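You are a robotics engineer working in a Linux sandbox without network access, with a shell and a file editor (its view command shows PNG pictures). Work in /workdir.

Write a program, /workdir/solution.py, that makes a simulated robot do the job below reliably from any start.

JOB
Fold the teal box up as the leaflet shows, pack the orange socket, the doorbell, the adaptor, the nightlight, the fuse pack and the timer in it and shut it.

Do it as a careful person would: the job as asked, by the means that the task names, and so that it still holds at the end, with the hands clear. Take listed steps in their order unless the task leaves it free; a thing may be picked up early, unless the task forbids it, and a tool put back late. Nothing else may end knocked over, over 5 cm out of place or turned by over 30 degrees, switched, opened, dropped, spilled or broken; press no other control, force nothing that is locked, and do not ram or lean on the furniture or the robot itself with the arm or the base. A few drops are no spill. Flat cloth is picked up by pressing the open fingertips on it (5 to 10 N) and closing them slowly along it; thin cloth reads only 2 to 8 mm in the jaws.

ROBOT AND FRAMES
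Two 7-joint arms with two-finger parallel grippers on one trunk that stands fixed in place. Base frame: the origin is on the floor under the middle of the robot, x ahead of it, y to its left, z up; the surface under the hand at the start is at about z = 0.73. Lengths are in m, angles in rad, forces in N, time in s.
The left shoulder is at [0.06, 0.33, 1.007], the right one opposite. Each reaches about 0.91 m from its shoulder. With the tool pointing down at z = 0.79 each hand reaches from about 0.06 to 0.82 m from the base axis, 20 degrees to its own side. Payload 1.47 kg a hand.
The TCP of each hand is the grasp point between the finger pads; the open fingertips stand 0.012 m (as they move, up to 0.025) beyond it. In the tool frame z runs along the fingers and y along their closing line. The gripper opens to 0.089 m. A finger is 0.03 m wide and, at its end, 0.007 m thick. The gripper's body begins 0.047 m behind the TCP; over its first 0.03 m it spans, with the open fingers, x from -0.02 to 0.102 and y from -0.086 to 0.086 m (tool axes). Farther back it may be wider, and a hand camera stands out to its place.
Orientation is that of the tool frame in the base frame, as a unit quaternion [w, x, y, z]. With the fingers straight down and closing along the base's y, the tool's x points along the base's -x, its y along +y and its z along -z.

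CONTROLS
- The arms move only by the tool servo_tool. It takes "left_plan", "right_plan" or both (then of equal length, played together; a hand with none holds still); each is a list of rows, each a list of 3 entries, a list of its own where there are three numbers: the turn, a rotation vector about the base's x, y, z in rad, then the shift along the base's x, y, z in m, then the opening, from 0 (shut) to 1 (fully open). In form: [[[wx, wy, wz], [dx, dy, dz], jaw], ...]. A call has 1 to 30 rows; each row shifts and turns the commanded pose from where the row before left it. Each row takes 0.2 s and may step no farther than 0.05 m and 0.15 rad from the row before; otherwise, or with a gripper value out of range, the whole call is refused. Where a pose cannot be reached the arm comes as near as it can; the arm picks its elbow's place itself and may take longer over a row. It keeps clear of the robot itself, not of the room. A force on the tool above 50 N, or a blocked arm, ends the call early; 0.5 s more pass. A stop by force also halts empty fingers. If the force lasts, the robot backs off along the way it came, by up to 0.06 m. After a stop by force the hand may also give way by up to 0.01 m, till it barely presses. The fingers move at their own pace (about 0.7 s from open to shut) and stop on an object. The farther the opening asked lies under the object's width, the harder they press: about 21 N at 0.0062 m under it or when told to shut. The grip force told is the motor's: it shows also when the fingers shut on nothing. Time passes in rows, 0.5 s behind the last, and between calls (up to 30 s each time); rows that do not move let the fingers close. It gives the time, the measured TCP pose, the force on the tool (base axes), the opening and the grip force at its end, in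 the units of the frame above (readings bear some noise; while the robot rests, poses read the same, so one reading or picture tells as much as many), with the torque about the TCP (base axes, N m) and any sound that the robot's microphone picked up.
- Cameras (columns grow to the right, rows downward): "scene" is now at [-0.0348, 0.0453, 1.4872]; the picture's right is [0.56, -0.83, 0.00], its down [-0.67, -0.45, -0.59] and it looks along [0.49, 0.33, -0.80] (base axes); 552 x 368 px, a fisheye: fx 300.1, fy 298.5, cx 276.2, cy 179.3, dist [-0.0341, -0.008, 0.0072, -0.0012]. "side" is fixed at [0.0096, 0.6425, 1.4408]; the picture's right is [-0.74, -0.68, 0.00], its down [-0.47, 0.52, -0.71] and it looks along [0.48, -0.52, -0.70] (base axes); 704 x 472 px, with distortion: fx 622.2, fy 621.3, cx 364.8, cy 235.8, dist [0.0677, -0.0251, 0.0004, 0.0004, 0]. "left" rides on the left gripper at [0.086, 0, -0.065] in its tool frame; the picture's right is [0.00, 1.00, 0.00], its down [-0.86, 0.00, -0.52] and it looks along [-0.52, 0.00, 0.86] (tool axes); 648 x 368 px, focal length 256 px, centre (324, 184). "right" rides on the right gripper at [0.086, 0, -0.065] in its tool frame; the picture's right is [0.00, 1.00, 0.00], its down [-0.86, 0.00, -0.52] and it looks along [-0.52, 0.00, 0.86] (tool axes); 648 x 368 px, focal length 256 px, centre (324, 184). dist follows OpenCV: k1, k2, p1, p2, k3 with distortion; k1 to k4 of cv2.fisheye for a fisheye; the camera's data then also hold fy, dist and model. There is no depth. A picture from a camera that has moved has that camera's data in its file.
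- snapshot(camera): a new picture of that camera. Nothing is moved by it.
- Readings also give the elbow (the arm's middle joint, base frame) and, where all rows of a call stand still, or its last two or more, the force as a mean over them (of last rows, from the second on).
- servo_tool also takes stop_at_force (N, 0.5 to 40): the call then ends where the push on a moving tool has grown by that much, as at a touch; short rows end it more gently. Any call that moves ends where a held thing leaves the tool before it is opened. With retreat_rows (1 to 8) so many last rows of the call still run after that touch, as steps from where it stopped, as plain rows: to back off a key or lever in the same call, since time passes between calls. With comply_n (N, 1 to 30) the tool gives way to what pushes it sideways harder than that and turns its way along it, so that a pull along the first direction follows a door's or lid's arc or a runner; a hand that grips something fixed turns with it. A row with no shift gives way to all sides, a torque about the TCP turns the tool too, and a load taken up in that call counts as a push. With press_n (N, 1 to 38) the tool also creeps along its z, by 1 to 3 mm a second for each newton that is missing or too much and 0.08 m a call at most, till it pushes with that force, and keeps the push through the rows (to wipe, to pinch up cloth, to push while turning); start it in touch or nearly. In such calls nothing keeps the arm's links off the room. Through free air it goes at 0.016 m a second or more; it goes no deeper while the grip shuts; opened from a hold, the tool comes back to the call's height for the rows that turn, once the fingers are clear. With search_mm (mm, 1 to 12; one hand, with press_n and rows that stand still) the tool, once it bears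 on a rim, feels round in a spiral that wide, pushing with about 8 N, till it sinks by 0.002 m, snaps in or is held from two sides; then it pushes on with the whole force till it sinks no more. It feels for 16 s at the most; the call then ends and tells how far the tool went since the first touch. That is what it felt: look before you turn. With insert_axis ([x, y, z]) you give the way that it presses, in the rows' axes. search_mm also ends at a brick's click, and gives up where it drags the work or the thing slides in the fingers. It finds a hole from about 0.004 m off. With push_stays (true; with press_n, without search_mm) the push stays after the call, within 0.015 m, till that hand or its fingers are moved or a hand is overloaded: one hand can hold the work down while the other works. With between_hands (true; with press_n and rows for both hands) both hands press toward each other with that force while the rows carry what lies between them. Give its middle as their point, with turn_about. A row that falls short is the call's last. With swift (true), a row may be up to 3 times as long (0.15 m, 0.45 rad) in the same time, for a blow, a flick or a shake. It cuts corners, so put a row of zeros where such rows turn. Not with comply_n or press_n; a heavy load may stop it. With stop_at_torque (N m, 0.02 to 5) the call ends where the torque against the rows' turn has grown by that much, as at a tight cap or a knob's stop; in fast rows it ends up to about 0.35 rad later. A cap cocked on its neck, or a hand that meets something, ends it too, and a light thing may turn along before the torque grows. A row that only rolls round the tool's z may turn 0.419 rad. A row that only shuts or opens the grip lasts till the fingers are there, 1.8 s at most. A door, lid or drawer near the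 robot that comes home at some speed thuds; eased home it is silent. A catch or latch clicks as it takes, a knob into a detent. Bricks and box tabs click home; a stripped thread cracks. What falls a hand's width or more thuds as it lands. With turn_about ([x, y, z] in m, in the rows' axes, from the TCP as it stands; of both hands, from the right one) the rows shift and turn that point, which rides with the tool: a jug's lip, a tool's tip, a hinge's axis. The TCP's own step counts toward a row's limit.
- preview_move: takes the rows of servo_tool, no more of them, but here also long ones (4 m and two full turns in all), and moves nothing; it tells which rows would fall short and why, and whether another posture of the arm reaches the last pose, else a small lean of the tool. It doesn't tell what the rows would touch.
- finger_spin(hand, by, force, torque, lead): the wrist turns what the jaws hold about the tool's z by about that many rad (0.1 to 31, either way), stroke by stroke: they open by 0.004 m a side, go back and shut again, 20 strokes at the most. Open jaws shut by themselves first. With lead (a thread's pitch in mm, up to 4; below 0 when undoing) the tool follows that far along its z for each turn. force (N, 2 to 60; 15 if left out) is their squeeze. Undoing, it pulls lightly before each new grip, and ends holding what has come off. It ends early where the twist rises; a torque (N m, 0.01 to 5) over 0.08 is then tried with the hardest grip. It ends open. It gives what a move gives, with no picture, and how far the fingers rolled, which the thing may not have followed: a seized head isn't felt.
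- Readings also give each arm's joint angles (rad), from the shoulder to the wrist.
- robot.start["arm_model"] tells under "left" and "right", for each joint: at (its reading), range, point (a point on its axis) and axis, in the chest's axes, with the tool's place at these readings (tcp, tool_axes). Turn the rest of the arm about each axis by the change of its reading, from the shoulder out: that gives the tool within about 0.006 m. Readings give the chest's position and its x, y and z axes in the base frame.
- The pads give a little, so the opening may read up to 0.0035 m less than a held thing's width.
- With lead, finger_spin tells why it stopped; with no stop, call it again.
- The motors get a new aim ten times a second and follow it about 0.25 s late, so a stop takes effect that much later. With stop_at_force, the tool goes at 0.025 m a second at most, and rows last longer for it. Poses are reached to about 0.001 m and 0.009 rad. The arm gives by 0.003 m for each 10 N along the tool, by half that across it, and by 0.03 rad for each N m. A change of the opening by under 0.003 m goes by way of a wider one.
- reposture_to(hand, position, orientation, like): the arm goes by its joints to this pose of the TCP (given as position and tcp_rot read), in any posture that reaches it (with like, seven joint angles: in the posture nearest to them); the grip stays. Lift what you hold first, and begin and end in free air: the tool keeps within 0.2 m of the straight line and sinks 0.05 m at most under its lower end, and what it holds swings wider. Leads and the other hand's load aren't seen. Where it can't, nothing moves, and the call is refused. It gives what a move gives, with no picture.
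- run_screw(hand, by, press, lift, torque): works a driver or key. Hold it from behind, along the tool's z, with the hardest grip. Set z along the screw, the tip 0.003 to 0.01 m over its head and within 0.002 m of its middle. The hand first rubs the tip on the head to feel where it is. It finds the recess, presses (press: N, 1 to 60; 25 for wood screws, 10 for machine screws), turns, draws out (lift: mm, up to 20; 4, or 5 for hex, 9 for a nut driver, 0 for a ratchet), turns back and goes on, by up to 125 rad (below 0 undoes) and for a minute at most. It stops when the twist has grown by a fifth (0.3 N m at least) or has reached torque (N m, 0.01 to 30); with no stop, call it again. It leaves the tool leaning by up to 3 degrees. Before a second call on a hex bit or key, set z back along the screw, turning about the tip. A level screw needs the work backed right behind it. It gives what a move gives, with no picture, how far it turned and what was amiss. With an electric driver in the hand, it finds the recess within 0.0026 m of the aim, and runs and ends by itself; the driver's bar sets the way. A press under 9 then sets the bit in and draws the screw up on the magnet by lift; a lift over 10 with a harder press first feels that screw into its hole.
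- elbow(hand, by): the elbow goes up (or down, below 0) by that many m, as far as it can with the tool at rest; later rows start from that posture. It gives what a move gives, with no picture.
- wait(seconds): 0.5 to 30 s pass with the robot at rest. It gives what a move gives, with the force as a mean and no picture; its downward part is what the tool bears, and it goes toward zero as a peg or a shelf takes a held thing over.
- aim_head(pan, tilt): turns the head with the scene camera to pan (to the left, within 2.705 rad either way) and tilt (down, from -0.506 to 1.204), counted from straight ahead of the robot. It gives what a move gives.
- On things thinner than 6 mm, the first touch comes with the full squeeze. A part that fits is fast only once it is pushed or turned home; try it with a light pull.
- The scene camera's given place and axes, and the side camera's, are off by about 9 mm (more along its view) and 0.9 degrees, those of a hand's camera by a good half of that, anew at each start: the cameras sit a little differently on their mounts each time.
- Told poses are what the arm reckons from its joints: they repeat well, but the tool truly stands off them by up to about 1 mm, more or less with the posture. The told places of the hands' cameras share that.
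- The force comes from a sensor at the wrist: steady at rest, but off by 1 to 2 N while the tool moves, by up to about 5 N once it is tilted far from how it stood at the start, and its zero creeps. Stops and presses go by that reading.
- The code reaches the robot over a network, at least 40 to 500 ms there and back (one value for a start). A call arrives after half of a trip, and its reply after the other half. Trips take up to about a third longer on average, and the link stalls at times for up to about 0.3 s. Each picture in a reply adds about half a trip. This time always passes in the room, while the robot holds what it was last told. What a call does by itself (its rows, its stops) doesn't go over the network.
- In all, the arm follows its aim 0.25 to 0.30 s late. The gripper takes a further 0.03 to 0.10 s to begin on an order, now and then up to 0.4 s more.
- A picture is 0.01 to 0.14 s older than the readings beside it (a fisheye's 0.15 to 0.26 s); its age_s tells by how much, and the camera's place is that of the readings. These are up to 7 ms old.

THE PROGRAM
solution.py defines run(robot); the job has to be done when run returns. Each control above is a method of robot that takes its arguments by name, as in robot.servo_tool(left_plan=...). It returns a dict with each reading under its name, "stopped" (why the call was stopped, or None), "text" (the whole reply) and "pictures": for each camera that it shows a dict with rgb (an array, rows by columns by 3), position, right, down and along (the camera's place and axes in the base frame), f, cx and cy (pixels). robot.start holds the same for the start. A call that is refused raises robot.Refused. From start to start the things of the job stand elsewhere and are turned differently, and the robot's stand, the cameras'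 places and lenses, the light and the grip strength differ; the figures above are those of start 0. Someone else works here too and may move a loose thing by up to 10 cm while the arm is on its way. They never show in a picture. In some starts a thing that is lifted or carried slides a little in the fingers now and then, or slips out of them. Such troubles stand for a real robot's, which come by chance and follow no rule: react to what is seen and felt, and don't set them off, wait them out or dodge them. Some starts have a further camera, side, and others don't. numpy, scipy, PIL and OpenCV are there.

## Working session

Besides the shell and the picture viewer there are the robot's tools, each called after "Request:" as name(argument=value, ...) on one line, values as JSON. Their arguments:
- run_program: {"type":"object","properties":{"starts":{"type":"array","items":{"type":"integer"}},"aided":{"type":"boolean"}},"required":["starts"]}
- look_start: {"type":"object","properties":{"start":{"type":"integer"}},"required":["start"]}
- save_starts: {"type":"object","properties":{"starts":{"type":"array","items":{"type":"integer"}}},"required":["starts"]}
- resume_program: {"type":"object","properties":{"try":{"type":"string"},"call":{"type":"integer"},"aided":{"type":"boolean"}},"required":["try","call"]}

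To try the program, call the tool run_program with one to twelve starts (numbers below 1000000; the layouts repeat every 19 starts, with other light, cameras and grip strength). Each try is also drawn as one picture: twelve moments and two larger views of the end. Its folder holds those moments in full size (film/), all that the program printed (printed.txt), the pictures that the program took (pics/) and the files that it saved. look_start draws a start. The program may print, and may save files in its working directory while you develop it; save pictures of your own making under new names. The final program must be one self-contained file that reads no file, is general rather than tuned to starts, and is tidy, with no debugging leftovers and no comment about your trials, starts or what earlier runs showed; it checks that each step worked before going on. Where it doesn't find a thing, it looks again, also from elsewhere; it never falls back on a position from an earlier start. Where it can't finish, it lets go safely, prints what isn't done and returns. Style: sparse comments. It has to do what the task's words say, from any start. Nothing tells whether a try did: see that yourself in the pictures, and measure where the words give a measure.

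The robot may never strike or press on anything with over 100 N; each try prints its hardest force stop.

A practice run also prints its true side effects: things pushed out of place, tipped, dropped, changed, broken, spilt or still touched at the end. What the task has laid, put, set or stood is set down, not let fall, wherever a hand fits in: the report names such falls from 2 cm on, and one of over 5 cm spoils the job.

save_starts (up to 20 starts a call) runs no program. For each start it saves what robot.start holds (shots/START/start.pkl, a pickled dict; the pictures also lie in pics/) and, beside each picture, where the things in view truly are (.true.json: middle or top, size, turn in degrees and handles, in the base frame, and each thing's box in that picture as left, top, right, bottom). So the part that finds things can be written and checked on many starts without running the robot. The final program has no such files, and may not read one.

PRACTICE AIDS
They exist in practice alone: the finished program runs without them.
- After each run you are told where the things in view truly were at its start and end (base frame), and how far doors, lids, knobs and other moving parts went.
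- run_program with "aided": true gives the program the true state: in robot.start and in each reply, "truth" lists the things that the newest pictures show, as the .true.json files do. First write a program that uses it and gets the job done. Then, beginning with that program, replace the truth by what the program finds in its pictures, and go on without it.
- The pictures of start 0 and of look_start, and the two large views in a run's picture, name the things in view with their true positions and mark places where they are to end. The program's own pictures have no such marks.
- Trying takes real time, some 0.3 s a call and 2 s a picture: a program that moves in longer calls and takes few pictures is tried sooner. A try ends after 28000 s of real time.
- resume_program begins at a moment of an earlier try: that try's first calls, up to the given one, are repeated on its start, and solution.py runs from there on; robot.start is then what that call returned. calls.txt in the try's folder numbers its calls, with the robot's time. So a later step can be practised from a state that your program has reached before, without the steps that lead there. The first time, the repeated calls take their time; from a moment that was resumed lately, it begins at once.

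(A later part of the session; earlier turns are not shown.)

```bash
cd /workdir && cat dev/see.py dev/things.py dev/table.py
```

```text
def sample(image, uv):
    flat = uv.reshape(-1, 2).astype(np.float32)
    rows = np.resize(flat, (len(flat) // 1024 + 1, 1024, 2))
    values = cv2.remap(image, rows, None, cv2.INTER_LINEAR)
    return values.reshape(-1)[:len(flat)].reshape(uv.shape[:-1])


def unit(v):
    return v / (np.linalg.norm(v, axis=-1, keepdims=True) + 1e-12)


def disc(size):
    return cv2.getStructuringElement(cv2.MORPH_ELLIPSE, (size, size))


class Mounts:
    """Corrections to the told places of both hand cameras, in mm and degrees, and the weight they have so far."""

    def __init__(self, values=(0,) * 12):
        self.values, self.weight = np.array(values, float), np.diag(1 / np.array([6, 6, 10, 0.6, 0.6, 0.6] * 2))


class View:
    """A hand camera's picture."""

    def __init__(self, hand, picture, corrections):
        self.hand, self.f, self.centre = hand, picture['f'], np.array([picture['cx'], picture['cy']]) - 0.5
        self.told = Frame(picture['position'], np.stack([picture[k] for k in ('right', 'down', 'along')], 1))
        self.remount(corrections)
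        self.rgb = cv2.GaussianBlur(picture['rgb'].astype(np.float32), (0, 0), 0.6)
        r, g, b = cv2.split(self.rgb)
        self.green = g - r
        self.teal = np.minimum(g - r, 2 * (1.25 * g - b)) / (g + r + 12)
        dark = (self.rgb.max(2) < 62) & (self.teal < 0.08)
        thick = cv2.morphologyEx(dark.astype(np.uint8), cv2.MORPH_OPEN, disc(9))
        self.clear = cv2.erode(1 - thick, disc(9), borderValue=0).astype(np.float32)

    def remount(self, corrections):
        shift, angles = corrections.reshape(2, 2, 3)[HANDS.index(self.hand)]
        self.eye = self.told.sub(shift, turn(*angles))

    def pixels(self, points):
        p = self.eye.local(points)
        return self.centre + self.f * p[..., :2] / np.maximum(p[..., 2:], 1)

    @cached_property
    def colours(self):
        """A map for each colour, above 0 where it shows, judged against the table top nearby."""
        r, g, b = cv2.split(self.rgb)
        hue = (g - b) / np.maximum(r - b, 1)
        brown = (r - b) / (r + b + 20) * (hue > 0.15) * (hue < 0.52)
        usual = np.median(self.rgb[brown > 0.22], 0) if np.sum(brown > 0.22) > 2000 else (165., 102., 66.)
        woody = (brown > 0.4 * (usual[0] - usual[2]) / (usual[0] + usual[2] + 20)) & (r - b > 35)
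        wood = np.where(woody[..., None], self.rgb, usual)[4::8, 4::8].astype(np.uint8)
        r0, g0, b0 = cv2.split(cv2.resize(cv2.medianBlur(wood, 25).astype(np.float32), r.shape[::-1]))
        warm = (r + g - 2 * b) / (r + g + b + 90) * (r0 + g0 + b0 + 90) / (r0 + g0 - 2 * b0)
        red = (r - g) / (r + g + 16)
        rosy = np.minimum.reduce([2 * (0.15 - hue), (r - g - 40) / 60, 2 * (g / (r + 1) - 0.42)])
        cold = np.maximum(np.minimum(0.5 - warm, 4 * (0.08 - self.teal)), rosy)
        blue = np.minimum(b - r - 25, b - 1.2 * g) / 100
        dull = np.minimum.reduce([cold, 4 * (0.125 - red), -blue])
        vivid = np.minimum((r - g) / (r0 - g0), (r - b) / (r0 - b0))
        orange = np.minimum.reduce([vivid - np.interp(r / r0, [1.15, 1.45], [1.22, 0.85]), r / r0 - 0.9, 3 * (0.56 - hue)])
        glaring = np.minimum.reduce([(r - 246) / 20, (r - b - 125) / 100, 3 * (0.62 - hue)])
        yellow = np.minimum.reduce([3 * (hue - 0.57), (r - b - 42) / 50, red * 10 + 0.4])
        pale = np.minimum.reduce([(r - 232) / 40, 5 * (0.095 - red), np.maximum(r - b - 42, -2) / 50])
        maps = dict(cold=cold, blue=blue, orange=np.minimum(np.maximum(orange, glaring), 3 * hue),
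                    yellow=np.maximum(yellow, pale),
                    pink=np.minimum.reduce([cold, 5 * (red + 1.5 * (b - g) / (r + g + 16) - 0.07), r / r0 - 0.8]),
                    white=np.minimum.reduce([dull, g / g0 - 1.45]),
                    grey=np.minimum(dull, r / r0 - 0.55),
                    black=np.minimum.reduce([cold, 0.78 - r / r0, -blue]),
                    gold=np.minimum.reduce([3 * (hue - 0.52), 3 * ((r - b) / (r + b + 20) - 0.11),
                                            np.maximum(r / r0 - 0.9, hue - 0.72)]))
        maps['wood'] = np.minimum.reduce([warm - 0.4, 3 * (0.56 - hue), (r - b - 25) / 50, -maps['orange']])
        return {name: level.astype(np.float32) for name, level in maps.items()}

    def vote(self, colour, points):
        """1 where the colour shows, -1 where it doesn't, 0 beyond the picture."""
        return np.clip(8 * sample(self.colours[colour], self.pixels(points)), -1, 1)

    def edges(self, uv, outward, reach, of_card):
        """How far along `outward` the card ends, or else the colour changes; nan where it doesn't."""
        steps = np.arange(-reach - 2, reach + 2.1, 0.5)
        line = uv[:, None] + outward[:, None] * steps[:, None]
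        if of_card:
            green, teal = sample(self.green, line), sample(self.teal, line) > 0.12
            drop = np.roll(green, 1, 1) - np.roll(green, -1, 1)
            peak = np.roll(teal, 4, 1) & ~(np.roll(teal, -2, 1) & np.roll(teal, -4, 1)) & (drop > 0)
        else:
            rgb = np.stack([sample(channel, line) for channel in cv2.split(self.rgb)], -1)
            drop = np.linalg.norm(np.roll(rgb, 1, 1) - np.roll(rgb, -1, 1), axis=2)
            peak = drop > 8
        peak &= (drop >= np.roll(drop, 1, 1)) & (drop > np.roll(drop, -1, 1)) & (np.abs(steps) <= reach)
        best = np.argmax(peak * drop / (1 + (steps / reach) ** 2 * 2), 1)
        k = np.arange(len(uv))
        before, top, after = (drop[k, np.clip(best + d, 0, len(steps) - 1)] for d in (-1, 0, 1))
        offset = steps[best] + 0.25 * (after - before) / np.maximum(2 * top - before - after, 1e-6)
        return np.where(peak.any(1), offset, np.nan)


def mirrored(half):
    return half + [(-u, v) for u, v in half[::-1]]


def panels():
    """name: (parent, direction in which it leaves its hinge, outline on the flat blank from the hinge on)"""
    table = {'base': (None, None, mirrored([(91.5, -74), (91.5, 74.5)])),
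             'front': ('base', (0, 1), mirrored([(92.8, 74.5), (92.8, 123.5)])),
             'top': ('front', (0, 1), mirrored([(88.7, 123.5), (88.7, 129.5)])),
             'inner': ('top', (0, 1), mirrored([(88.7, 129.5), (85.7, 176.5)])),
             'back': ('base', (0, -1), mirrored([(90.7, -74), (90.7, -123)])),
             'lid': ('back', (0, -1), mirrored([(87, -123), (87, -261.6)])),
             'flap': ('lid', (0, -1), mirrored([(82, -261.6), (70, -301.6)]))}
    wing = [(0, 7), (9, 9), (16, 14), (23, 21), (32, 34), (40.5, 52), (40.5, 116), (0, 131.5)]
    for su in (1, -1):
        table['side', su] = 'base', (su, 0), [(su * u, v) for u, v in ((91.5, -71), (140, -71), (140, 71), (91.5, 71))]
        table['wing', su] = 'lid', (su, 0), [(su * (87 + r), -123 - s) for r, s in wing]
        for sv, tip in ((1, 130.2), (-1, 127.3)):
            outline = (95, 71), (95, tip), (128.7, tip), (138.2, tip - 20), (138.2, 71)
            table['ear', su, sv] = ('side', su), (0, sv), [(su * u, sv * v) for u, v in outline]
    return table


class Panel:
    def __init__(self, name, parent, away, outline):
        self.parent, self.corners = parent, np.array(outline, float)
        self.hinge = np.array([*outline[0], 1.5])
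        self.axis = np.array([away[1], -away[0], 0.]) if parent else None
        sides = np.roll(self.corners, -1, 0) - self.corners
        self.normals = unit(sides[:, ::-1] * (1, -1))
        self.normals *= np.sign(np.sum(self.normals * (self.corners - self.corners.mean(0)), 1))[:, None]
        self.bounds = np.sum(self.normals * self.corners, 1)
        rim = [(*(corner + side * t), 1.5, *normal, 0)
               for corner, side, normal, length in zip(self.corners, sides, self.normals, np.linalg.norm(sides, axis=1))
               for t in np.linspace(0, 1, int(length / 5) + 2)[1:-1]]
        self.rim, self.out = np.array(rim)[:, :3], np.array(rim)[:, 3:]
        if name == 'inner':
            self.rim[(self.out[:, 1] > 0.9) & (abs(abs(self.rim[:, 0]) - 49.5) < 16.5), 1] += 3
        grid = np.mgrid[-135:136:18, -297:176:18].reshape(2, -1).T
        self.spots = np.array([(*p, 1.5) for p in grid[self.holds(grid, 3)]]).reshape(-1, 3)

    def holds(self, points, margin=0.):
        return np.all(points[:, :2] @ self.normals.T <= self.bounds - margin, 1)


PANELS = {name: Panel(name, *rest) for name, rest in panels().items()}
for _panel in PANELS.values():
    _beyond = _panel.rim + 0.4 * _panel.out
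    _panel.cut = ~np.any([other.holds(_beyond) for other in PANELS.values()], 0)


class Card:
    """The box at some stage of folding: the frame of its base and the angle of each panel to its parent."""

    def __init__(self, box, angles=None):
        self.box, self.angles = box, {**dict.fromkeys(PANELS, 0.), **(angles or {})}
        self.frames = {}
        for name, panel in PANELS.items():
            parent = self.frames.get(panel.parent, box)
            angle = self.angles[name]
            self.frames[name] = parent.swung(panel.hinge, turn(*panel.axis * angle)) if angle else parent

    def bent(self, angles):
        return Card(self.box, {**self.angles, **angles})

    def moved(self, u, v, yaw):
        return Card(self.box.sub((u, v, 0), turn(z=yaw)), self.angles)

    def hits(self, eye, points):
        """Where each ray from the eye first meets a panel, as a share of the way to its point."""
        first = np.full(len(points), np.inf)
        for name, frame in self.frames.items():
            start = frame.local(eye)
            ray = frame.local(points) - start
            t = ((3 if start[2] > 1.5 else 0) - start[2]) / np.where(ray[:, 2] == 0, 1e-9, ray[:, 2])
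            met = (t > 0) & (t < first) & PANELS[name].holds(start + t[:, None] * ray)
            first[met] = t[met]
        return first

    def outline(self, view):
        """The rim points at which teal should end in this view: panel, place on it, pixel and way out."""
        eye, parts = view.eye.origin, []
        for index, (name, frame) in enumerate(self.frames.items()):
            panel, seen_from = PANELS[name], frame.local(eye)
            lit = panel.cut & (np.sum(unit(seen_from - panel.rim) * panel.out, 1) > 0.35)
            for near, chosen in ((1, slice(None)), (-1, lit)):
                face = np.array([0, 0, near * np.sign(seen_from[2] - 1.5) * 1.5])
                rim, out, strip = panel.rim[chosen] + face, panel.out[chosen], lit[chosen]
                teal = rim + np.where(strip[:, None], 1.5 * face - 2.5 * near * out, -4 * out)
                probes = np.stack([rim, rim + np.cross(out, (0, 0, 1)), teal, rim + 2.5 * out, rim - face], 1)
                parts.append((np.full(len(rim), index), rim, strip, frame.point(probes)))
        owner, rim, strip, probes = (np.concatenate(part) for part in zip(*parts))
        uv, ahead, inner = (view.pixels(probes[:, k]) for k in range(3))
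        outward = unit((ahead - uv)[:, ::-1] * (1, -1))
        depth = np.sum((uv - inner) * outward, 1)
        outward *= np.sign(depth)[:, None]
        on_rim, teal, beyond, middle = (self.hits(eye, probes[:, k]) for k in (0, 2, 3, 4))
        used = (abs(depth) > 1.2) & (sample(view.clear, uv) > 0.9) & (on_rim > 0.99) & np.isfinite(teal)
        used &= np.where(strip, middle > 0.995, np.isinf(beyond) & (teal > 0.995))
        return owner[used], rim[used], uv[used], outward[used]

    def places(self, owner, rim):
        frames = list(self.frames.values())
        origins, axes = np.array([f.origin for f in frames]), np.array([f.axes for f in frames])
        return origins[owner] + np.einsum('nij,nj->ni', axes[owner], rim) / 1000

    def match(self, view, reach):
        owner, rim, uv, outward = self.outline(view)
        if not len(owner):
            return owner, rim, uv, outward, np.zeros(0)
        return owner, rim, uv, outward, view.edges(uv, outward, reach, True)

    def support(self, views, names=PANELS, reach=2):
        """How many of the expected rim points of these panels are seen, and how many are expected."""
        wanted = [list(PANELS).index(name) for name in names]
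        offsets = np.concatenate([m[4][np.isin(m[0], wanted)] for m in (self.match(v, reach) for v in views)])
        return np.sum(np.isfinite(offsets)), len(offsets)

    def merit(self, views, names=PANELS, reach=2):
        seen, expected = self.support(views, names, reach)
        return seen - 0.5 * expected

    def share_seen(self, views, least=50):
        seen, expected = self.support(views)
        return seen / max(expected, least)

    def fitted(self, views, free=(), mounts=None, reaches=(10, 5, 3)):
        """Fits the place and the angles named in `free`, and improves the cameras' mounts if they are given."""
        def build(x):
            for view in views if mounts else ():
                view.remount(x[-12:])
            return self.moved(*x[:3]).bent(dict(zip(free, x[3:])))

        def errors(x):
            card = build(x)
            off = np.concatenate([np.sum((view.pixels(card.places(owner, rim)) - uv) * outward, 1) - offset
                                  for view, (owner, rim, uv, outward, offset) in zip(views, matches)])
            return np.append(np.sign(off) * np.sqrt(np.log1p((4 * off / reach) ** 2)) * reach / 4, weight @ (x - first))

        first, weight = np.array([0., 0, 0, *(self.angles[name] for name in free)]), np.diag([0.02] * 3 + [0.25] * len(free))
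        if mounts:
            first, weight = np.append(first, mounts.values), block_diag(weight, mounts.weight)
        x = first
        for reach in reaches:
            card = build(x)
            matches = [[part[np.isfinite(m[4])] for part in m] for m in (card.match(view, reach) for view in views)]
            fit = least_squares(errors, x, max_nfev=12, ftol=1e-4, x_scale='jac')
            x = fit.x
        if mounts:
            mounts.values, mounts.weight = x[-12:], np.linalg.qr(fit.jac, mode='r')[-12:, -12:]
        return build(x)

    def scanned(self, views, name, angles):
        """The card with this panel at that of the angles which the views bear out best."""
        family = [name]
        for other, panel in PANELS.items():
            family += [other] if panel.parent in family else []
        return max((self.bent({name: angle}) for angle in angles), key=lambda card: card.merit(views, family, 3))

    def refined(self, views, scans, loose):
        card = self.fitted(views, reaches=(5,))
        for name, angles in scans.items():
            card = card.scanned(views, name, angles)
        free = [name for name in PANELS if name in scans or name in loose and card.angles[name]]
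        return card.fitted(views, free, reaches=(6, 3, 2))

    def searched(self, views, span, swing):
        """The place within span mm and swing degrees at which the card covers the teal in the views best."""
        faces = np.concatenate([self.frames[name].point(panel.spots) for name, panel in PANELS.items()])
        around = np.concatenate([self.frames[name].point((panel.rim + 9 * panel.out)[::2])
                                 for name, panel in PANELS.items()])
        shifts = np.mgrid[-span:span:17j, -span:span:17j, 0:1].reshape(3, -1).T
        yaws, best = np.linspace(-swing, swing, 2 * int(swing / 6 + 3) + 1), []
        sets = []
        for view in views:
            ring = around[np.isinf(self.hits(view.eye.origin, around))]
            signs = np.concatenate([np.ones(len(faces)), -np.ones(len(ring))])
            level = np.clip((view.teal - 0.12) * 10, -1, 1) * view.clear
            sets.append((view, self.box.local(np.concatenate([faces, ring])), signs, cv2.blur(level, (5, 5))))
        for yaw in yaws:
            merit = sum(sample(level, view.pixels(self.box.point(points @ turn(z=yaw).T + shifts[:, None]))) @ signs
                        for view, points, signs, level in sets)
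            best.append((merit.max(), *shifts[merit.argmax(), :2], yaw))
        return self.moved(*max(best)[1:])


def likeliest(pairs):
    return max(pairs, key=lambda pair: pair[0])


class Thing:
    """A block that lies flat. Its frame is under the middle of its body, with x along it, toward any pins."""

    def __init__(self, size, fillet, tint, patches=None, pins=0, flat=True):
        self.length, self.width, self.height = self.size = size
        self.fillet, self.tint, self.pins, self.flat = fillet, tint, pins, flat
        patches = patches or (lambda x, y: tint)
        half = np.array([self.length, self.width, 0]) / 2
        top = np.mgrid[-1:1:9j, -1:1:7j, 0:1].reshape(3, -1).T * (half - 3.5) + (0, 0, self.height)
        shades = np.array([patches(*p[:2]) for p in top])
        self.patches = {colour: top[shades == colour] for colour in sorted(set(shades)) if colour}
        self.mark = patches(self.length / 4, 0)
        rim = [(*(out * half + t * side), *out) for way, side in (np.eye(3)[[0, 1]], np.eye(3)[[1, 0]])
               for out in (way, -way) for t in np.linspace(-1, 1, 12) * (side @ half - 5)]
        self.rim, self.out = np.array(rim)[:, :3], np.array(rim)[:, 3:]
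        ends = [(self.length / 2 + x, y, 12) for x in np.linspace(0, pins, 4) for y in (-10, 0, 10)]
        self.shell = np.vstack([self.rim + (0, 0, self.height), ends])
        self.top = top

    def face_down(self):
        return Thing(self.size, self.fillet, self.tint, None, self.pins)

    def toppled(self, length, width):
        """A rough block for the thing when it stands on its side or leans on something."""
        return Thing((length, width, 38), 0, self.tint, flat=False)

    def beside(self, frame, points):
        """How far outside the thing's outline each point is, seen from above."""
        x, y, _ = np.moveaxis(frame.local(points), -1, 0)
        return np.minimum(np.maximum(abs(x) - self.length / 2, abs(y) - self.width / 2),
                          np.maximum(abs(x - self.pins) - self.length / 2, abs(y) - 12))

    def contour(self, eye, beyond=0.):
        """The outline as seen from these places in the thing's frame: the foot of near sides, the top of far ones."""
        look = eye[..., None, :] - self.rim - (0, 0, self.height / 2)
        slope = np.arctan2(np.sum(look * self.out, -1), look[..., 2])[..., None]
        z = np.where(slope > 0, self.fillet, self.height - self.fillet) - self.fillet * np.sin(slope)
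        return self.rim + (beyond + self.fillet * (np.cos(slope) - 1)) * self.out + z * (0, 0, 1)

    def merit(self, view, origins, axes):
        """How well the colours bear out the thing at each of these places; 1 at best."""
        def placed(points):
            return origins[:, None] + points @ axes.T / 1000
        top = np.concatenate([view.vote(colour, placed(points)) for colour, points in self.patches.items()], 1)
        around = view.vote(self.tint, placed(self.contour((view.eye.origin - origins) @ axes * 1000, 4)))
        return 0.6 * top.mean(1) - 0.4 * around.mean(1)

    def worth(self, view, frame):
        return self.merit(view, frame.origin[None], frame.axes)[0]

    def pin_merit(self, view, frame):
        pins = np.array([[(self.length / 2 + x, y + dy, 10) for dy in (-2, -1, 0, 1, 2)]
                         for x in (6, 9, 12, 15) for y in (-9.5, 9.5)])
        between = np.array([(self.length / 2 + x, 0, 10) for x in (6, 9, 12, 15)])
        return (view.vote('gold', frame.point(pins)).max(1).mean() - view.vote('gold', frame.point(between)).mean()) / 2

    def fitted(self, view, frame):
        """The frame that fits the edges, and the share of them that is seen."""
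        def errors(x):
            moved = frame.sub((*x[:2], 0), turn(z=x[2]))
            return np.append((np.sum((view.pixels(moved.point(rim)) - uv) * outward, 1) - offset)[seen], x / 20)

        for millimetres in (4, 2.5, 1.5):
            rim = self.contour(frame.local(view.eye.origin))
            near = rim[:, 2] < self.height / 2
            brow = self.rim - 0.3 * self.fillet * self.out + (0, 0, self.height - 0.3 * self.fillet)
            rim, out = np.vstack([rim, brow[near]]), np.vstack([self.out, self.out[near]])
            uv, ahead, outer = (view.pixels(frame.point(rim + d)) for d in (0, np.cross(out, (0, 0, 1)), out))
            outward = unit((ahead - uv)[:, ::-1] * (1, -1))
            reach = max(1.5, round(2 * millimetres * np.median(abs(np.sum((outer - uv) * outward, 1)))) / 2)
            offset = view.edges(uv, outward, reach, False)
            seen = np.isfinite(offset)
            x = least_squares(errors, np.zeros(3), loss='cauchy', f_scale=reach / 3, max_nfev=10).x
            frame = frame.sub((*x[:2], 0), turn(z=x[2]))
        return frame, seen.mean()

    def near(self, view, point):
        """The best place for the thing around this point, and its merit."""
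        frame = Frame(point, np.eye(3))
        for span, yaws, slack in ((16, np.arange(0, 360, 12), 0), (4, np.arange(-12, 13, 3), 0.02)):
            origins = frame.origin + np.mgrid[-span:span:9j, -span:span:9j, 0:1].reshape(3, -1).T / 1000
            merits = np.array([self.merit(view, origins, turn(z=frame.yaw + yaw)) for yaw in yaws])
            if merits.max() < 0.2:
                return 0., None
            turned, shifted = np.argwhere(merits >= merits.max() - slack)[:None if slack else 1].T
            frame = Frame(origins[shifted].mean(0), turn(z=frame.yaw + yaws[turned].mean()))
        frame, seen = self.fitted(view, frame)
        if self.pins:
            turned = [frame.sub((0, 0, 0), turn(z=angle)) for angle in (0, 90, 180, 270)]
            frame, seen = self.fitted(view, max(turned, key=lambda f: self.worth(view, f) + self.pin_merit(view, f)))
        return 0.7 * self.worth(view, frame) + 0.3 * seen, frame

    def find(self, view, allowed):
        """The likeliest place of the thing in this view among the points that `allowed` accepts, and its merit."""
        grid = np.mgrid[0.1:0.9:0.004, -0.6:0.7:0.004, 0:1].transpose(1, 2, 3, 0)[:, :, 0] + (0, 0, TABLE)
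        marked = np.maximum(view.vote(self.mark, grid + (0, 0, self.height / 1000)), 0)
        peaks = (cv2.blur(marked, (6, 6)) - cv2.blur(marked, (30, 30))) * allowed(grid)
        found = [(0., None)]
        while len(found) < 9 and peaks.max() > 0.25 and found[-1][0] < 0.93:
            i, j = np.unravel_index(peaks.argmax(), peaks.shape)
            blob = np.zeros(peaks.shape, bool)
            blob[max(i - 12, 0):i + 13, max(j - 12, 0):j + 13] = True
            found.append(self.near(view, grid[blob & (peaks > 0.6 * peaks[i, j])].mean(0)))
            peaks[blob] = 0
        return likeliest(found)

    def blot(self, view, point, allowed):
        """The toppled block and its frame for the patch of the thing's tint nearest to this point, if there is one."""
        grid = Frame(point, np.eye(3)).point(np.mgrid[-104:105:2, -104:105:2, 22:23].transpose(1, 2, 3, 0)[:, :, 0])
        vote = view.vote(self.tint, grid)
        mask = cv2.morphologyEx(((vote > 0) & allowed(grid)).astype(np.uint8), cv2.MORPH_OPEN, disc(5))
        count, labels = cv2.connectedComponents(mask)
        cut_off = labels[cv2.erode((vote != 0).astype(np.uint8), disc(5), borderValue=0) == 0]
        ranked = [(-99, None)]
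        for label in set(range(1, count)) - set(cut_off):
            spots = grid[labels == label][:, :2] * 1000
            middle, sides, yaw = cv2.minAreaRect(spots.astype(np.float32))
            if 70 < len(spots) and max(sides) < 1.3 * np.linalg.norm(self.size) and min(sides) < 70:
                frame = Frame((*np.divide(middle, 1000), point[2]), turn(z=yaw + 90 * (sides[1] > sides[0])))
                merit = min(len(spots), 250) / 5 - np.linalg.norm(middle - point[:2] * 1000)
                ranked.append((merit, (self.toppled(max(sides), min(sides)), frame)))
        return likeliest(ranked)[1]


def dial(x, y):
    return 'blue' if 8 < np.hypot(x, y) < 16 else 'grey' if np.hypot(x, y) > 22 else ''


THINGS = {
    'nightlight': Thing((42, 36, 20), 2.5, 'cold', lambda x, y: 'pink' if x > 3 else 'white' if x < -3 else '', 18),
    'orange socket': Thing((90, 37, 21), 3, 'orange'),
    'doorbell': Thing((68, 30, 18), 3, 'cold', lambda x, y: 'white' if x > -5 or abs(y) > 10 else ''),
    'fuse pack': Thing((50, 34, 20), 0, 'yellow'),
    'adaptor': Thing((36, 34, 20), 3, 'cold', lambda x, y: 'black', 18),
    'timer': Thing((44, 44, 18), 3, 'cold', dial, 18)}


PLAN = np.mgrid[0.1:0.95:0.005, -0.55:0.6:0.005, 0:1].transpose(1, 2, 3, 0)[:, :, 0] + (0, 0, TABLE)


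class Table:
    """The bare table top on PLAN, its near edge, and the leaflet that stands at the back of it."""

    def __init__(self, views, card):
        votes = np.array([view.vote('wood', PLAN) * sample(view.clear, view.pixels(PLAN)) for view in views])
        covered = np.isfinite(card.hits(card.box.point((0, 0, 1e4)), PLAN.reshape(-1, 3))).reshape(PLAN.shape[:2])
        self.bare = cv2.morphologyEx(((votes.max(0) > 0) | covered).astype(np.uint8), cv2.MORPH_CLOSE, disc(3))
        x, y = PLAN[:, 0, 0], PLAN[0, :, 1]
        self.edge = np.median(x[cv2.morphologyEx(self.bare, cv2.MORPH_OPEN, disc(5)).argmax(0)][abs(y - 0.1) < 0.35])
        paper = (votes.min(0) < 0) & (self.bare == 0) & (x > self.edge + 0.2)[:, None]
        paper = cv2.morphologyEx(paper.astype(np.uint8), cv2.MORPH_OPEN, disc(13))
        foot = np.where(paper.any(0) & (y > -0.4), x[paper.argmax(0)] - 0.0025, np.inf)
        lines = [(at, slope) for at in np.arange(self.edge + 0.23, 0.93, 0.003) for slope in np.arange(-0.5, 0.5, 0.02)]
        on = max((abs(at + slope * y - foot) < 0.006 for at, slope in lines), key=np.sum)
        if on.sum() < 30:
            raise Failed('the leaflet was not found')
        on &= abs(y - np.median(y[on])) < 0.3
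        self.line = np.polyfit(y[on], foot[on], 1)
        left = y[np.flatnonzero(np.convolve(on, np.ones(9), 'same') > 6).max()] + 0.035
        across, up = np.mgrid[left:left - 0.47:-0.01, 0:0.28:0.01].reshape(2, -1)
        self.leaflet = np.stack([self.foot(across) + 0.42 * up, across, TABLE + up], 1)

    def foot(self, y):
        return np.polyval(self.line, y)


def folding_place(table):
    x = min(max(0.45, table.edge + 0.16), table.foot(np.array([0, 0.1])).min() - 0.205)
    return Frame.on_table(x, 0, 0)


def packing_place(table):
    x = min(0.38, table.foot(np.array([-0.17, 0.15])).min() - 0.235)
    return Frame.on_table(max(x, table.edge + 0.078), 0, 90)
```

```bash
cd /workdir && cat dev/work.py dev/dbg.py
```

```text
def over(x, y, height, az):
    return Pose(np.array([x, y, TABLE + height / 1000]), aim(az), 0.)


class Job(Arms):
    """The arms, and what is known of the cameras, the table, the box and the things."""

    def __init__(self, robot):
        super().__init__(robot)
        self.mounts, self.card, self.table = Mounts(), None, None
        self.things, self.places, self.fallen, self.packed = dict(THINGS), {}, set(), []

    @property
    def box(self):
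        return self.card.box

    def view(self, hand):
        return View(hand, self.call('snapshot', camera=hand)['pictures'][hand], self.mounts.values)

    def travel(self, **ways):
        """Bends the ways round the leaflet."""
        def drawn_in(pose):
            while clearance(pose, self.table.leaflet) < 3:
                pose = pose._replace(p=pose.p - (0.004, 0, 0))
            return pose
        hand_full = any(hand in self.held for hand in ways)
        if self.table:
            ways = {hand: [drawn_in(pose) for pose in way[:-1]] + way[-1:]
                    for hand, way in self.spread(ways, 22 if hand_full else 36).items()}
        super().travel(**ways)

    def views_from(self, **ways):
        self.travel(**ways)
        return [self.view(hand) for hand in ways]

    def survey(self):
        """Finds the blank, calibrates the cameras on it, and finds the table's bounds and the things."""
        views = self.views_from(left=over(0.40, 0.22, 270, -170), right=over(0.40, -0.17, 270, 179))
        views += self.views_from(left=over(0.50, 0.22, 290, 0), right=over(0.50, -0.17, 290, 0))
        for attempt in range(3):
            card = Card(Frame.on_table(0.45, -0.1, 0)).searched(views, 170, 180).searched(views, 24, 6)
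            x, y = np.clip(card.box.origin[:2] - (0.03, 0), (0.36, -0.22), (0.48, 0.05))
            views += self.views_from(left=over(x, y + 0.12, 170 + 30 * attempt, 80),
                                     right=over(x, y - 0.2, 170 + 30 * attempt, -80))
            mounts = Mounts()
            self.card = card.fitted(views, mounts=mounts, reaches=(14, 8, 4, 2))
            if self.card.share_seen(views, 500) > 0.6:
                break
        else:
            raise Failed('the flat box was not found')
        views += self.views_from(**{hand: Frame.on_table(x, y, 0).pose((0, 125 * s, 115), aim(-90 * s, 0, 38 * s))
                                    for hand, s in SIDE.items()})
        self.mounts = Mounts(mounts.values)
        self.card = self.card.fitted(views, mounts=self.mounts, reaches=(4, 3, 2))
        self.table = Table(views, self.card)
        for name in THINGS:
            if not self.spot(name, views):
                self.search(name)

    def surveyed(self):
        return len(self.places) == len(THINGS)

    def in_tray(self, point):
        u, v, _ = self.box.local(point)
        return self.card.angles['front'] > 45 and abs(u) < 90 and abs(v) < 72

    def way_to(self, pose, height):
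        """A way for the left hand, at least that high. It enters and leaves the tray clear of the lid."""
        def gate(like, level):
            return like._replace(p=np.append(self.box.point((185, 20, 0))[:2], level.p[2]))
        inside = self.in_tray(self.at['left'].p)
        start = self.lifted('left', max(height, 100 * inside))
        if inside == self.in_tray(pose.p):
            return [start, pose]
        return [start, gate(start, start), pose] if inside else [start, gate(pose, start), gate(pose, pose), pose]

    def room_around(self, name, points):
        """How far each point is from the nearest of the other things, seen from above."""
        return np.min([self.things[other].beside(frame, points) for other, frame in self.places.items() if other != name], 0)

    def sighting(self, name, thing, view, allowed):
        """A thing may lie on the card or on others; in the tray it is partly hidden by the walls."""
        merit, frame = thing.find(view, allowed)
        inside = frame and self.in_tray(frame.origin)
        if not (inside or frame and name in self.fallen):
            return merit, frame
        back, found = view.eye.origin - frame.point((0, 0, thing.height)), [(0., None)]
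        for level in (CARD * inside, UPPER_LAYER):
            merit, place = thing.near(view, frame.origin + back / back[2] * level / 1000)
            if place:
                borne = self.room_around(name, place.origin) < 5
                found.append((merit + 0.15 * inside - 0.15 * (borne != (level > CARD)), place))
        return likeliest(found)

    def on_table(self, points):
        x, y = points[..., 0], points[..., 1]
        return (x > self.table.edge - 0.03) & ((x < self.table.foot(y)) | (y > self.table.leaflet[0, 1] - 0.05))

    def unclaimed(self, name, view, points):
        """Whether no other thing of the same tint shows at these points."""
        eye, free = view.eye.origin, np.ones(points.shape[:-1], bool)
        for other, frame in self.places.items():
            thing = self.things[other]
            for z in (0, 0.5, 1) if other != name and thing.tint == THINGS[name].tint else ():
                level = frame.origin[2] + z * thing.height / 1000
                met = eye + (points - eye) * (level - eye[2]) / (points[..., 2:] - eye[2])
                free &= thing.beside(frame, met) > 2
        return free

    def spot(self, name, views, close=False):
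        """Looks for the thing in these views, if `close` only around its last place, and notes where it is."""
        def allowed(points):
            return self.on_table(points) & (not close or np.linalg.norm(points - last.origin, axis=-1) < 0.15)

        def alone(points):
            return allowed(points) & self.unclaimed(name, views[0], points)
        last, fallen, thing = self.places.get(name), name in self.fallen, THINGS[name]
        merit, frame = likeliest(self.sighting(name, thing, view, allowed) for view in views)
        if fallen and close and merit < 0.83:
            plain = self.sighting(name, thing.face_down(), views[0], alone)
            if plain[0] > merit and alone(plain[1].point([(0, 0, thing.height)])).all():
                thing, (merit, frame) = thing.face_down(), plain
        if merit > 0.6 and last:
            stayed = np.linalg.norm(frame.origin - last.origin) < 0.008 and abs(cos(frame.yaw - last.yaw)) > cos(8)
            crowded = self.room_around(name, frame.point(thing.rim)).min() < 5
            merit += 0.2 if stayed and self.things[name].flat else 0.06 * crowded
        if merit < 0.83:
            blot = fallen and close and thing.blot(views[0], last.origin, alone)
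            if not blot:
                return False
            thing, frame = blot
        self.things[name], self.places[name] = thing, frame
        return True

    def neighbours(self, name):
        """The thing itself and the loose things close to it, with their distances."""
        apart = {other: np.linalg.norm(frame.origin - self.places[name].origin) for other, frame in self.places.items()}
        return {other: distance for other, distance in apart.items() if distance < 0.085 and other not in self.packed}

    def spot_from(self, name, way):
        """Looks from the end of this way at the thing's last place; what lies beside it may have moved too."""
        views = self.views_from(left=way)
        for other in self.neighbours(name):
            if other != name:
                self.spot(other, views)
        return self.spot(name, views, close=True)

    def search(self, name):
        for x, y, height, az in ((0.45, 0.3, 220, -140), (0.45, 0.1, 250, -170), (0.5, 0.3, 250, 0), (0.45, 0.4, 200, 80),
                                 (0.42, 0.1, 250, -90), (0.6, 0.35, 320, 0), (0.56, 0.1, 320, -60), (0.38, 0.05, 220, 80)):
            if self.spot(name, self.views_from(left=[self.lifted('left', height), over(x, y, height, az)])):
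                return
        raise Failed(f'the {name} was not found')

    def look_again(self, name):
        """Looks down on the thing's last place from several sides, and then everywhere."""
        x, y, _ = self.places[name].origin
        self.move(left=self.lifted('left', 100), step=15, rest=0)
        az = angles_of('left', self.at['left'])[0]
        for turned in (0, 70, 140)[:1 + 2 * (name in self.fallen)]:
            pose = over(x, y, 150, az - np.copysign(turned, az + 20))._replace(gap=FULL_GAP)
            if within_reach('left', pose) and self.spot_from(name, pose):
                return
        self.search(name)

    def settle(self, card):
        self.places.update({name: self.places[name].carried(self.box, card.box) for name in self.packed})
        self.card = card

    def measure(self, scans, loose=(), states=(), views=None):
        """Fits the box to pictures from both hands, as it last was and in each of the `states`, and keeps the best.
        `scans` gives the angles that some panels may stand at; the `loose` ones may have moved a little."""
        def best(cards):
            return max(cards, key=lambda card: card.merit(views))
        views = views or [self.view(hand) for hand in HANDS]
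        guesses, fits = [self.card.bent(state) for state in states] + [self.card], []
        for span, swing in ((0, 0), (24, 6), (120, 60)):
            found = [card.searched(views, span, swing).searched(views, 16, 4) if span else card for card in guesses]
            box = best(card.fitted(views, reaches=(10, 5)) for card in found).box
            fits.append(best(Card(box, card.angles).refined(views, scans, loose) for card in guesses))
            if fits[-1].share_seen(views) > 0.6:
                break
        card = best(fits)
        if card.share_seen(views) < 0.45:
            raise Failed('the box was lost from sight')
        bent = [name for name in PANELS if card.angles[name] and name not in ('top', 'inner')]
        self.settle(card.fitted(views, bent, self.mounts if card.share_seen(views) > 0.6 else None, (3, 2)))
        return self.card.angles

    def look(self, poses, scans, loose=(), states=()):
        """Takes the hands up and apart to these poses, and measures the box from there, or else from higher up."""
        def measured_from(up):
            ways = {}
            for hand, pose in poses.items():
                above, pose = self.lifted(hand, 130), raised(pose, up)
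                ways[hand] = [above, above._replace(p=np.append(pose.p[:2], max(pose.p[2], above.p[2]))), pose]
            self.travel(**ways)
            return self.measure(scans, loose, states)
        for up in (0, 60):
            with suppress(Failed):
                return measured_from(up)
        return measured_from(120)

    def put_back(self, hand):
        """Lets go of what the hand holds where it was taken."""
        taken = self.held[hand]
        pose, is_card = taken._replace(gap=0.), taken.gap < 15
        if not is_card:
            self.travel(left=self.way_to(raised(pose, 65), 70))
        self.move(**{hand: pose}, stop_at_force=8 if is_card else 5)
        self.jaws(**{hand: taken.gap + 6})

    def let_go(self):
        """Sets down what is held, and takes the hands up."""
        for hand in HANDS[::-1]:
            with suppress(Failed):
                if hand in self.held:
                    self.put_back(hand)
            with suppress(Failed):
                self.jaws(**{hand: min(self.gap(hand) + 8, FULL_GAP)})
                self.move(**{hand: drawn_back(self.at[hand], 45)}, step=10)
                self.move(**{hand: self.lifted(hand, 180)}, step=20)


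# ---- development aids
TEST_TUMBLE=globals().get('TEST_TUMBLE',0)
import time, pickle, base64, zlib, sys, traceback
np.set_printoptions(precision=1, suppress=True, linewidth=250)
def log(*a):
    with open('log.txt','a') as f: print(*a,file=f)
NAMES={'front':'front wall','top':'wall top','inner':'inner wall','back':'back wall','lid':'lid','flap':'lid flap'}
for su,w in ((1,'left'),(-1,'right')):
    NAMES['side',su]=w+' side'; NAMES['wing',su]=w+' lid wing'; NAMES['ear',su,1]=w+' front ear'; NAMES['ear',su,-1]=w+' back ear'
LID=['back','lid','flap']+WINGS
def short(n): return ''.join(w[0] for w in NAMES[n].split())
class Spy:
    drop=None
    def dropping(s,kw):
        rows=[list(r) for r in kw['left_plan']]; gone=np.cumsum([np.linalg.norm(r[1]) for r in rows]); left,s.drop=s.drop,None
        if rows[-1][2]>0: return s.servo_tool(**kw)
        if gone[-1]<left:
            r=s.servo_tool(**kw); s.drop=left-gone[-1]; return r
        k=int(np.argmax(gone>=left)); rows=rows[:k+2]
        for r in rows[k:]: r[2]=min(1,(s.width+8)/88.8)
        s.servo_tool(**{**kw,'left_plan':rows}); r=dict(s.servo_tool(left_plan=[[[0,0,0],[0,0,0],0]]*3)); log('   FORCED DROP',s.calls)
        r['stopped']='held thing'; r['text']+=f'\nstopped in row {len(rows)} the held thing left'; return r
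    def __init__(s,robot,calls): s.r,s.calls,s.start,s.Refused,s.truth,s.shots=robot,calls,robot.start,robot.Refused,{},[]
    def __getattr__(s,k):
        def call(**kw):
            if k=='servo_tool' and s.drop is not None and 'left_plan' in kw and 'right_plan' not in kw: return s.dropping(kw)
            s.calls+=1; r=getattr(s.r,k)(**kw)
            if k!='snapshot':
                with open('trace.pkl','ab') as f: pickle.dump((s.calls,k,kw,{a:b for a,b in r.items() if a not in ('pictures','truth')}),f)
            s.seen={t['name']:t for t in r.get('truth',[])}; s.truth.update(s.seen); return r
        return call
def plain(x):
    if isinstance(x,Frame): return ('F',x.origin,x.axes)
    if isinstance(x,Card): return ('C',plain(x.box),x.angles)
    if isinstance(x,Table): return ('T',vars(x))
    if isinstance(x,Mounts): return ('M',x.values,x.weight)
    if isinstance(x,Pose): return ('P',*x)
    if isinstance(x,Thing): return ('G',vars(x))
    if isinstance(x,dict): return {k:plain(v) for k,v in x.items()}
    return x
def unplain(x):
    if isinstance(x,dict): return {k:unplain(v) for k,v in x.items()}
    if isinstance(x,tuple) and x and isinstance(x[0],str):
        if x[0]=='F': return Frame(*x[1:])
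        if x[0]=='C': return Card(unplain(x[1]),x[2])
        if x[0]=='M': t=Mounts(x[1]); t.weight=x[2]; return t
        if x[0]=='P': return Pose(*x[1:])
        if x[0]=='G': t=Thing.__new__(Thing); vars(t).update(x[1]); return t
        if x[0]=='T': t=Table.__new__(Table); vars(t).update(x[1]); return t
    return x
def true_item(t,th):
    return Frame((*t['centre'][:2],TABLE),turn(z=t['yaw']-90*(t['size'][1]>t['size'][0]))).sub((-th.pins/2,0,0))
class Dbg(Job):
    def __init__(s,robot):
        super().__init__(Spy(robot,0)); s.step=0
        s.aided='truth' in robot.start; s.drops=0; s.rng=np.random.default_rng(int(robot.start['pictures']['left']['rgb'].sum()) if robot.start.get('pictures',{}).get('left') else 0)
        if STATE:
            d=min((unplain(pickle.loads(zlib.decompress(base64.b64decode(x)))) for x in STATE),key=lambda d:sum(np.linalg.norm(d['at'][h].p-robot.start[h+'_position']) for h in HANDS)); s.robot.calls=d.pop('calls'); d.pop('start',0); vars(s).update(d); s.step=globals().get('STEP',s.step)
            if isinstance(s.mounts,dict): s.mounts=Mounts(np.concatenate([s.mounts[h] for h in HANDS])); s.mounts.weight*=20
    def save(s):
        d={k:v for k,v in vars(s).items() if k not in ('robot','state','aided','rng')}; d['calls']=s.robot.calls; d['start']={k:v for k,v in s.robot.start.items() if 'joint' in k}
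        pickle.dump(plain(d),open(f'state{s.step}.pkl','wb'))
    def move(s,**k):
        hands=[h for h in HANDS if h in k]; f=sys._getframe(1)
        while f.f_code.co_name in ('both','travel','jaws','views_from','look','measured_from'): f=f.f_back
        try: return super().move(**k)
        finally: s.rep(f'{f.f_code.co_name}:{f.f_lineno}',hands)
    def rep(s,tag,hands=HANDS):
        st=s.state; t=f"[{s.robot.calls} {st['time_s']:.0f}] {tag}"; F=s.box if s.card else Frame.on_table(0,0,0)
        for h in hands:
            p=F.local(st[h+'_position'])
            t+=f" |{h[0]} {p} e{p-F.local(s.at[h].p)} F{s.force(h)@F.axes} g{s.gap(h):.1f} J{np.degrees(st[h+'_joint angles']).round().astype(int)}"
        for l in st['text'].split('\n'):
            if 'out of reach' in l or not l.startswith(('left','right','time','chest','head','truth')): t+=' || '+('touch' if 'as much as was asked' in l else l[:170])
        log(t)
    def view(s,hand):
        pic=s.call('snapshot',camera=hand)['pictures'][hand]
        v=View(hand,pic,s.mounts.values); v.n=s.robot.calls
        pickle.dump(dict(hand=hand,pic={**pic,'rgb':cv2.imencode('.png',pic['rgb'])[1]},mount=s.mounts.values,truth=s.robot.truth,card=plain(s.card),at=plain(s.at),places=plain(s.places)),open(f'v{v.n:04d}.pkl','wb'))
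        return v
    def grasps(s,hand,least,most):
        ok=super().grasps(hand,least,most)
        if ok and s.gap(hand)>14 and s.rng.random()<DROPS*(1 if s.step>2 else .4) and s.drops<4:
            s.robot.width=s.gap(hand); s.robot.drop=s.rng.uniform(.04,.5 if s.step>2 else .25); s.drops+=1
        if ok and hand=='left' and s.gap(hand)<14 and s.step in (11,13) and s.rng.random()<BOXDROPS and s.drops<2:
            s.robot.width=s.gap(hand)+10; s.robot.drop=s.rng.uniform(.03,.12 if s.step==13 else .3); s.drops+=1
        return ok
    def true_card(s):
        T=s.robot.truth; b=T['teal box']
        return Card(Frame.on_table(*b['centre'][:2],(b['yaw'])%360-180),{**s.card.angles,**{n:T['teal box '+w]['now'] for n,w in NAMES.items() if 'teal box '+w in s.fresh}})
    def refresh(s,cams):
        s.fresh={}
        for c in cams:
            try: s.robot.snapshot(camera=c); s.fresh.update(s.robot.seen)
            except s.robot.Refused: pass
    def peek(s,tag,*hands):
        if not PEEK: return
        s.fresh={}
        for h in hands or HANDS: s.view(h); s.fresh.update(s.robot.seen)
        if s.aided:
            c=s.true_card(); log('   peek',tag,s.box.local(c.box.origin)[:2],round(c.box.yaw-s.box.yaw,1),' '.join(f'{short(n)}={c.angles[n]:.0f}' for n in NAMES if 'teal box '+NAMES[n] in s.fresh and abs(c.angles[n])>.5))
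    def tell(s,tag,cams=('left','right','scene')):
        if not s.aided: return
        s.refresh(cams); T=s.fresh; t=''
        for n,w in (('teal box lid','lid'),('teal box lid flap','flap'),('teal box front wall','front'),('teal box','base'),('teal box inside','in')):
            if n in T: t+=f' {w}{s.box.local(T[n]["centre"]) if "centre" in T[n] else ""}'
        log('   tell',tag,t,' '.join(f'{short(n)}={T["teal box "+NAMES[n]]["now"]:.0f}' for n in LID+SIDES+EARS[2:] if 'teal box '+NAMES[n] in T))
    def measure(s,scans,loose=(),states=(),views=None):
        s.fresh={}
        if not views:
            views=[]
            for h in HANDS: views.append(s.view(h)); s.fresh.update(s.robot.seen)
        else: s.fresh=dict(s.robot.seen)
        before=s.card; t0=time.process_time()
        pickle.dump(dict(card=plain(s.card),scans=scans,loose=loose,states=states,views=[v.n for v in views]),open(f'm{s.robot.calls:04d}.pkl','wb'))
        try: super().measure(scans,loose,states,views)
        except Failed:
            log('   LOST')
            if not (s.aided and TRUST): raise
        t=f'   fit {s.robot.calls} {s.box.origin[:2]*1000} {s.box.yaw:.1f} sup{s.card.support(views)} {time.process_time()-t0:.0f}s '.replace('np.int64','')
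        if s.aided:
            c=s.true_card()
            log(t,'err',c.box.local(s.box.origin)[:2],round(s.box.yaw-c.box.yaw,1),' '.join(f'{short(n)}={s.card.angles[n]:.0f}/{c.angles[n]:.0f}' for n in NAMES if (n in scans or 'teal box '+NAMES[n] in s.fresh) and (n in scans or abs(c.angles[n]-s.card.angles[n])>3.5)))
            if TRUST: s.card=Card(s.box if np.linalg.norm(c.box.local(s.box.origin))<2 and abs(s.box.yaw-c.box.yaw)<1 else c.box,c.angles)
        else: log(t,' '.join(f'{short(n)}={s.card.angles[n]:.0f}' for n in NAMES if abs(s.card.angles[n])>.5))
        return s.card.angles
    def spot(s,name,views,close=False):
        old=s.places.get(name); t0=time.process_time(); ok=super().spot(name,views,close); t=f'   spot {name} {ok} '; th=s.things[name]
        if name in s.fallen: t+=f'fallen v{views[0].n} {time.process_time()-t0:.0f}s '+('up ' if th is THINGS[name] else 'down ' if th.flat else f'BLOT {th.length:.0f}x{th.width:.0f} ')
        if ok and old and np.linalg.norm(old.origin-s.places[name].origin)>.008: t+=f'MOVED {1000*np.linalg.norm(old.origin-s.places[name].origin):.0f} '
        if ok:
            f=s.places[name]; t+=f'{f.origin[:2]*1000} {f.yaw:.0f}'+(f' tray{s.box.local(f.origin)}' if s.in_tray(f.origin) else '')
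            if name in s.robot.truth:
                g=true_item(s.robot.truth[name],THINGS[name]); per=360 if THINGS[name].pins else 180
                t+=f' err {g.local(f.origin)[:2]} {(f.yaw-g.yaw+per/2)%per-per/2:.0f}'+(f' z{(f.origin[2]-TABLE)*1000+th.height/2:.0f}/{s.robot.truth[name]["centre"][2]*1000-730:.0f}' if name in s.fallen else '')
        log(t); return ok
def print(*a,p=print,**k):
    p(*a,**k)
    if not k: log('   PRINT',*a)
def tumble(job):
    def drop(job,name):
        grip=take(job,name,True)
        if not grip: return
        other=job.rng.choice([n for n in THINGS if n!=name]); mode=job.rng.integers(3); f=job.places[other]; th=THINGS[name]
        at=Frame.on_table(*(np.clip(f.origin[:2]+job.rng.normal(size=2)*.02,(.36,.2),(.6,.4))),job.rng.uniform(-30,30)-grip.az)
        pose=raised(hand_at(th,at,grip._replace(tilt=(0,-50,-65)[mode])),45)
        job.travel(left=[job.lifted('left',75),pose]); job.move(left=job.at['left']._replace(gap=span_of(th,grip)+20)) ; job.held.clear()
        job.jaws(left=0); log('   FORCED DROP',name,mode,job.robot.calls); raise Slipped()
    for name in job.rng.permutation(list(THINGS))[:4]:
        name=str(name); handle(job,drop,name); clear_space(job); log('   CLEARED',space_cleared(job))
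if TEST_TUMBLE: STEPS=STEPS[:2]+(('tumble',tumble,lambda j:True),)
def run(robot):
    job=Dbg(robot)
    try:
        for k in range(job.step,min(UNTIL if UNTIL>0 else job.step-UNTIL,len(STEPS))):
            job.step=k; job.save(); name,act,check=STEPS[k]; log(f'== {k} {name} call {job.robot.calls} t {job.state["time_s"]:.0f}')
            def checked(job):
                ok=check(job)
                if not ok: log('   NOT DONE')
                return ok
            carry_out(job,name,act,checked)
            if k==0: log('   table',round(job.table.edge,3),job.table.line*1000,job.table.leaflet[0]*1000,job.mounts.values,job.box.origin*1000,job.box.yaw)
        job.step=k+1; job.save(); log('== END',job.robot.calls,job.state['time_s'])
    except Exception as e:
        log('== FAILED',repr(e) if isinstance(e,Failed) else traceback.format_exc()); job.refresh(('side','scene','left','right')); job.let_go()
```

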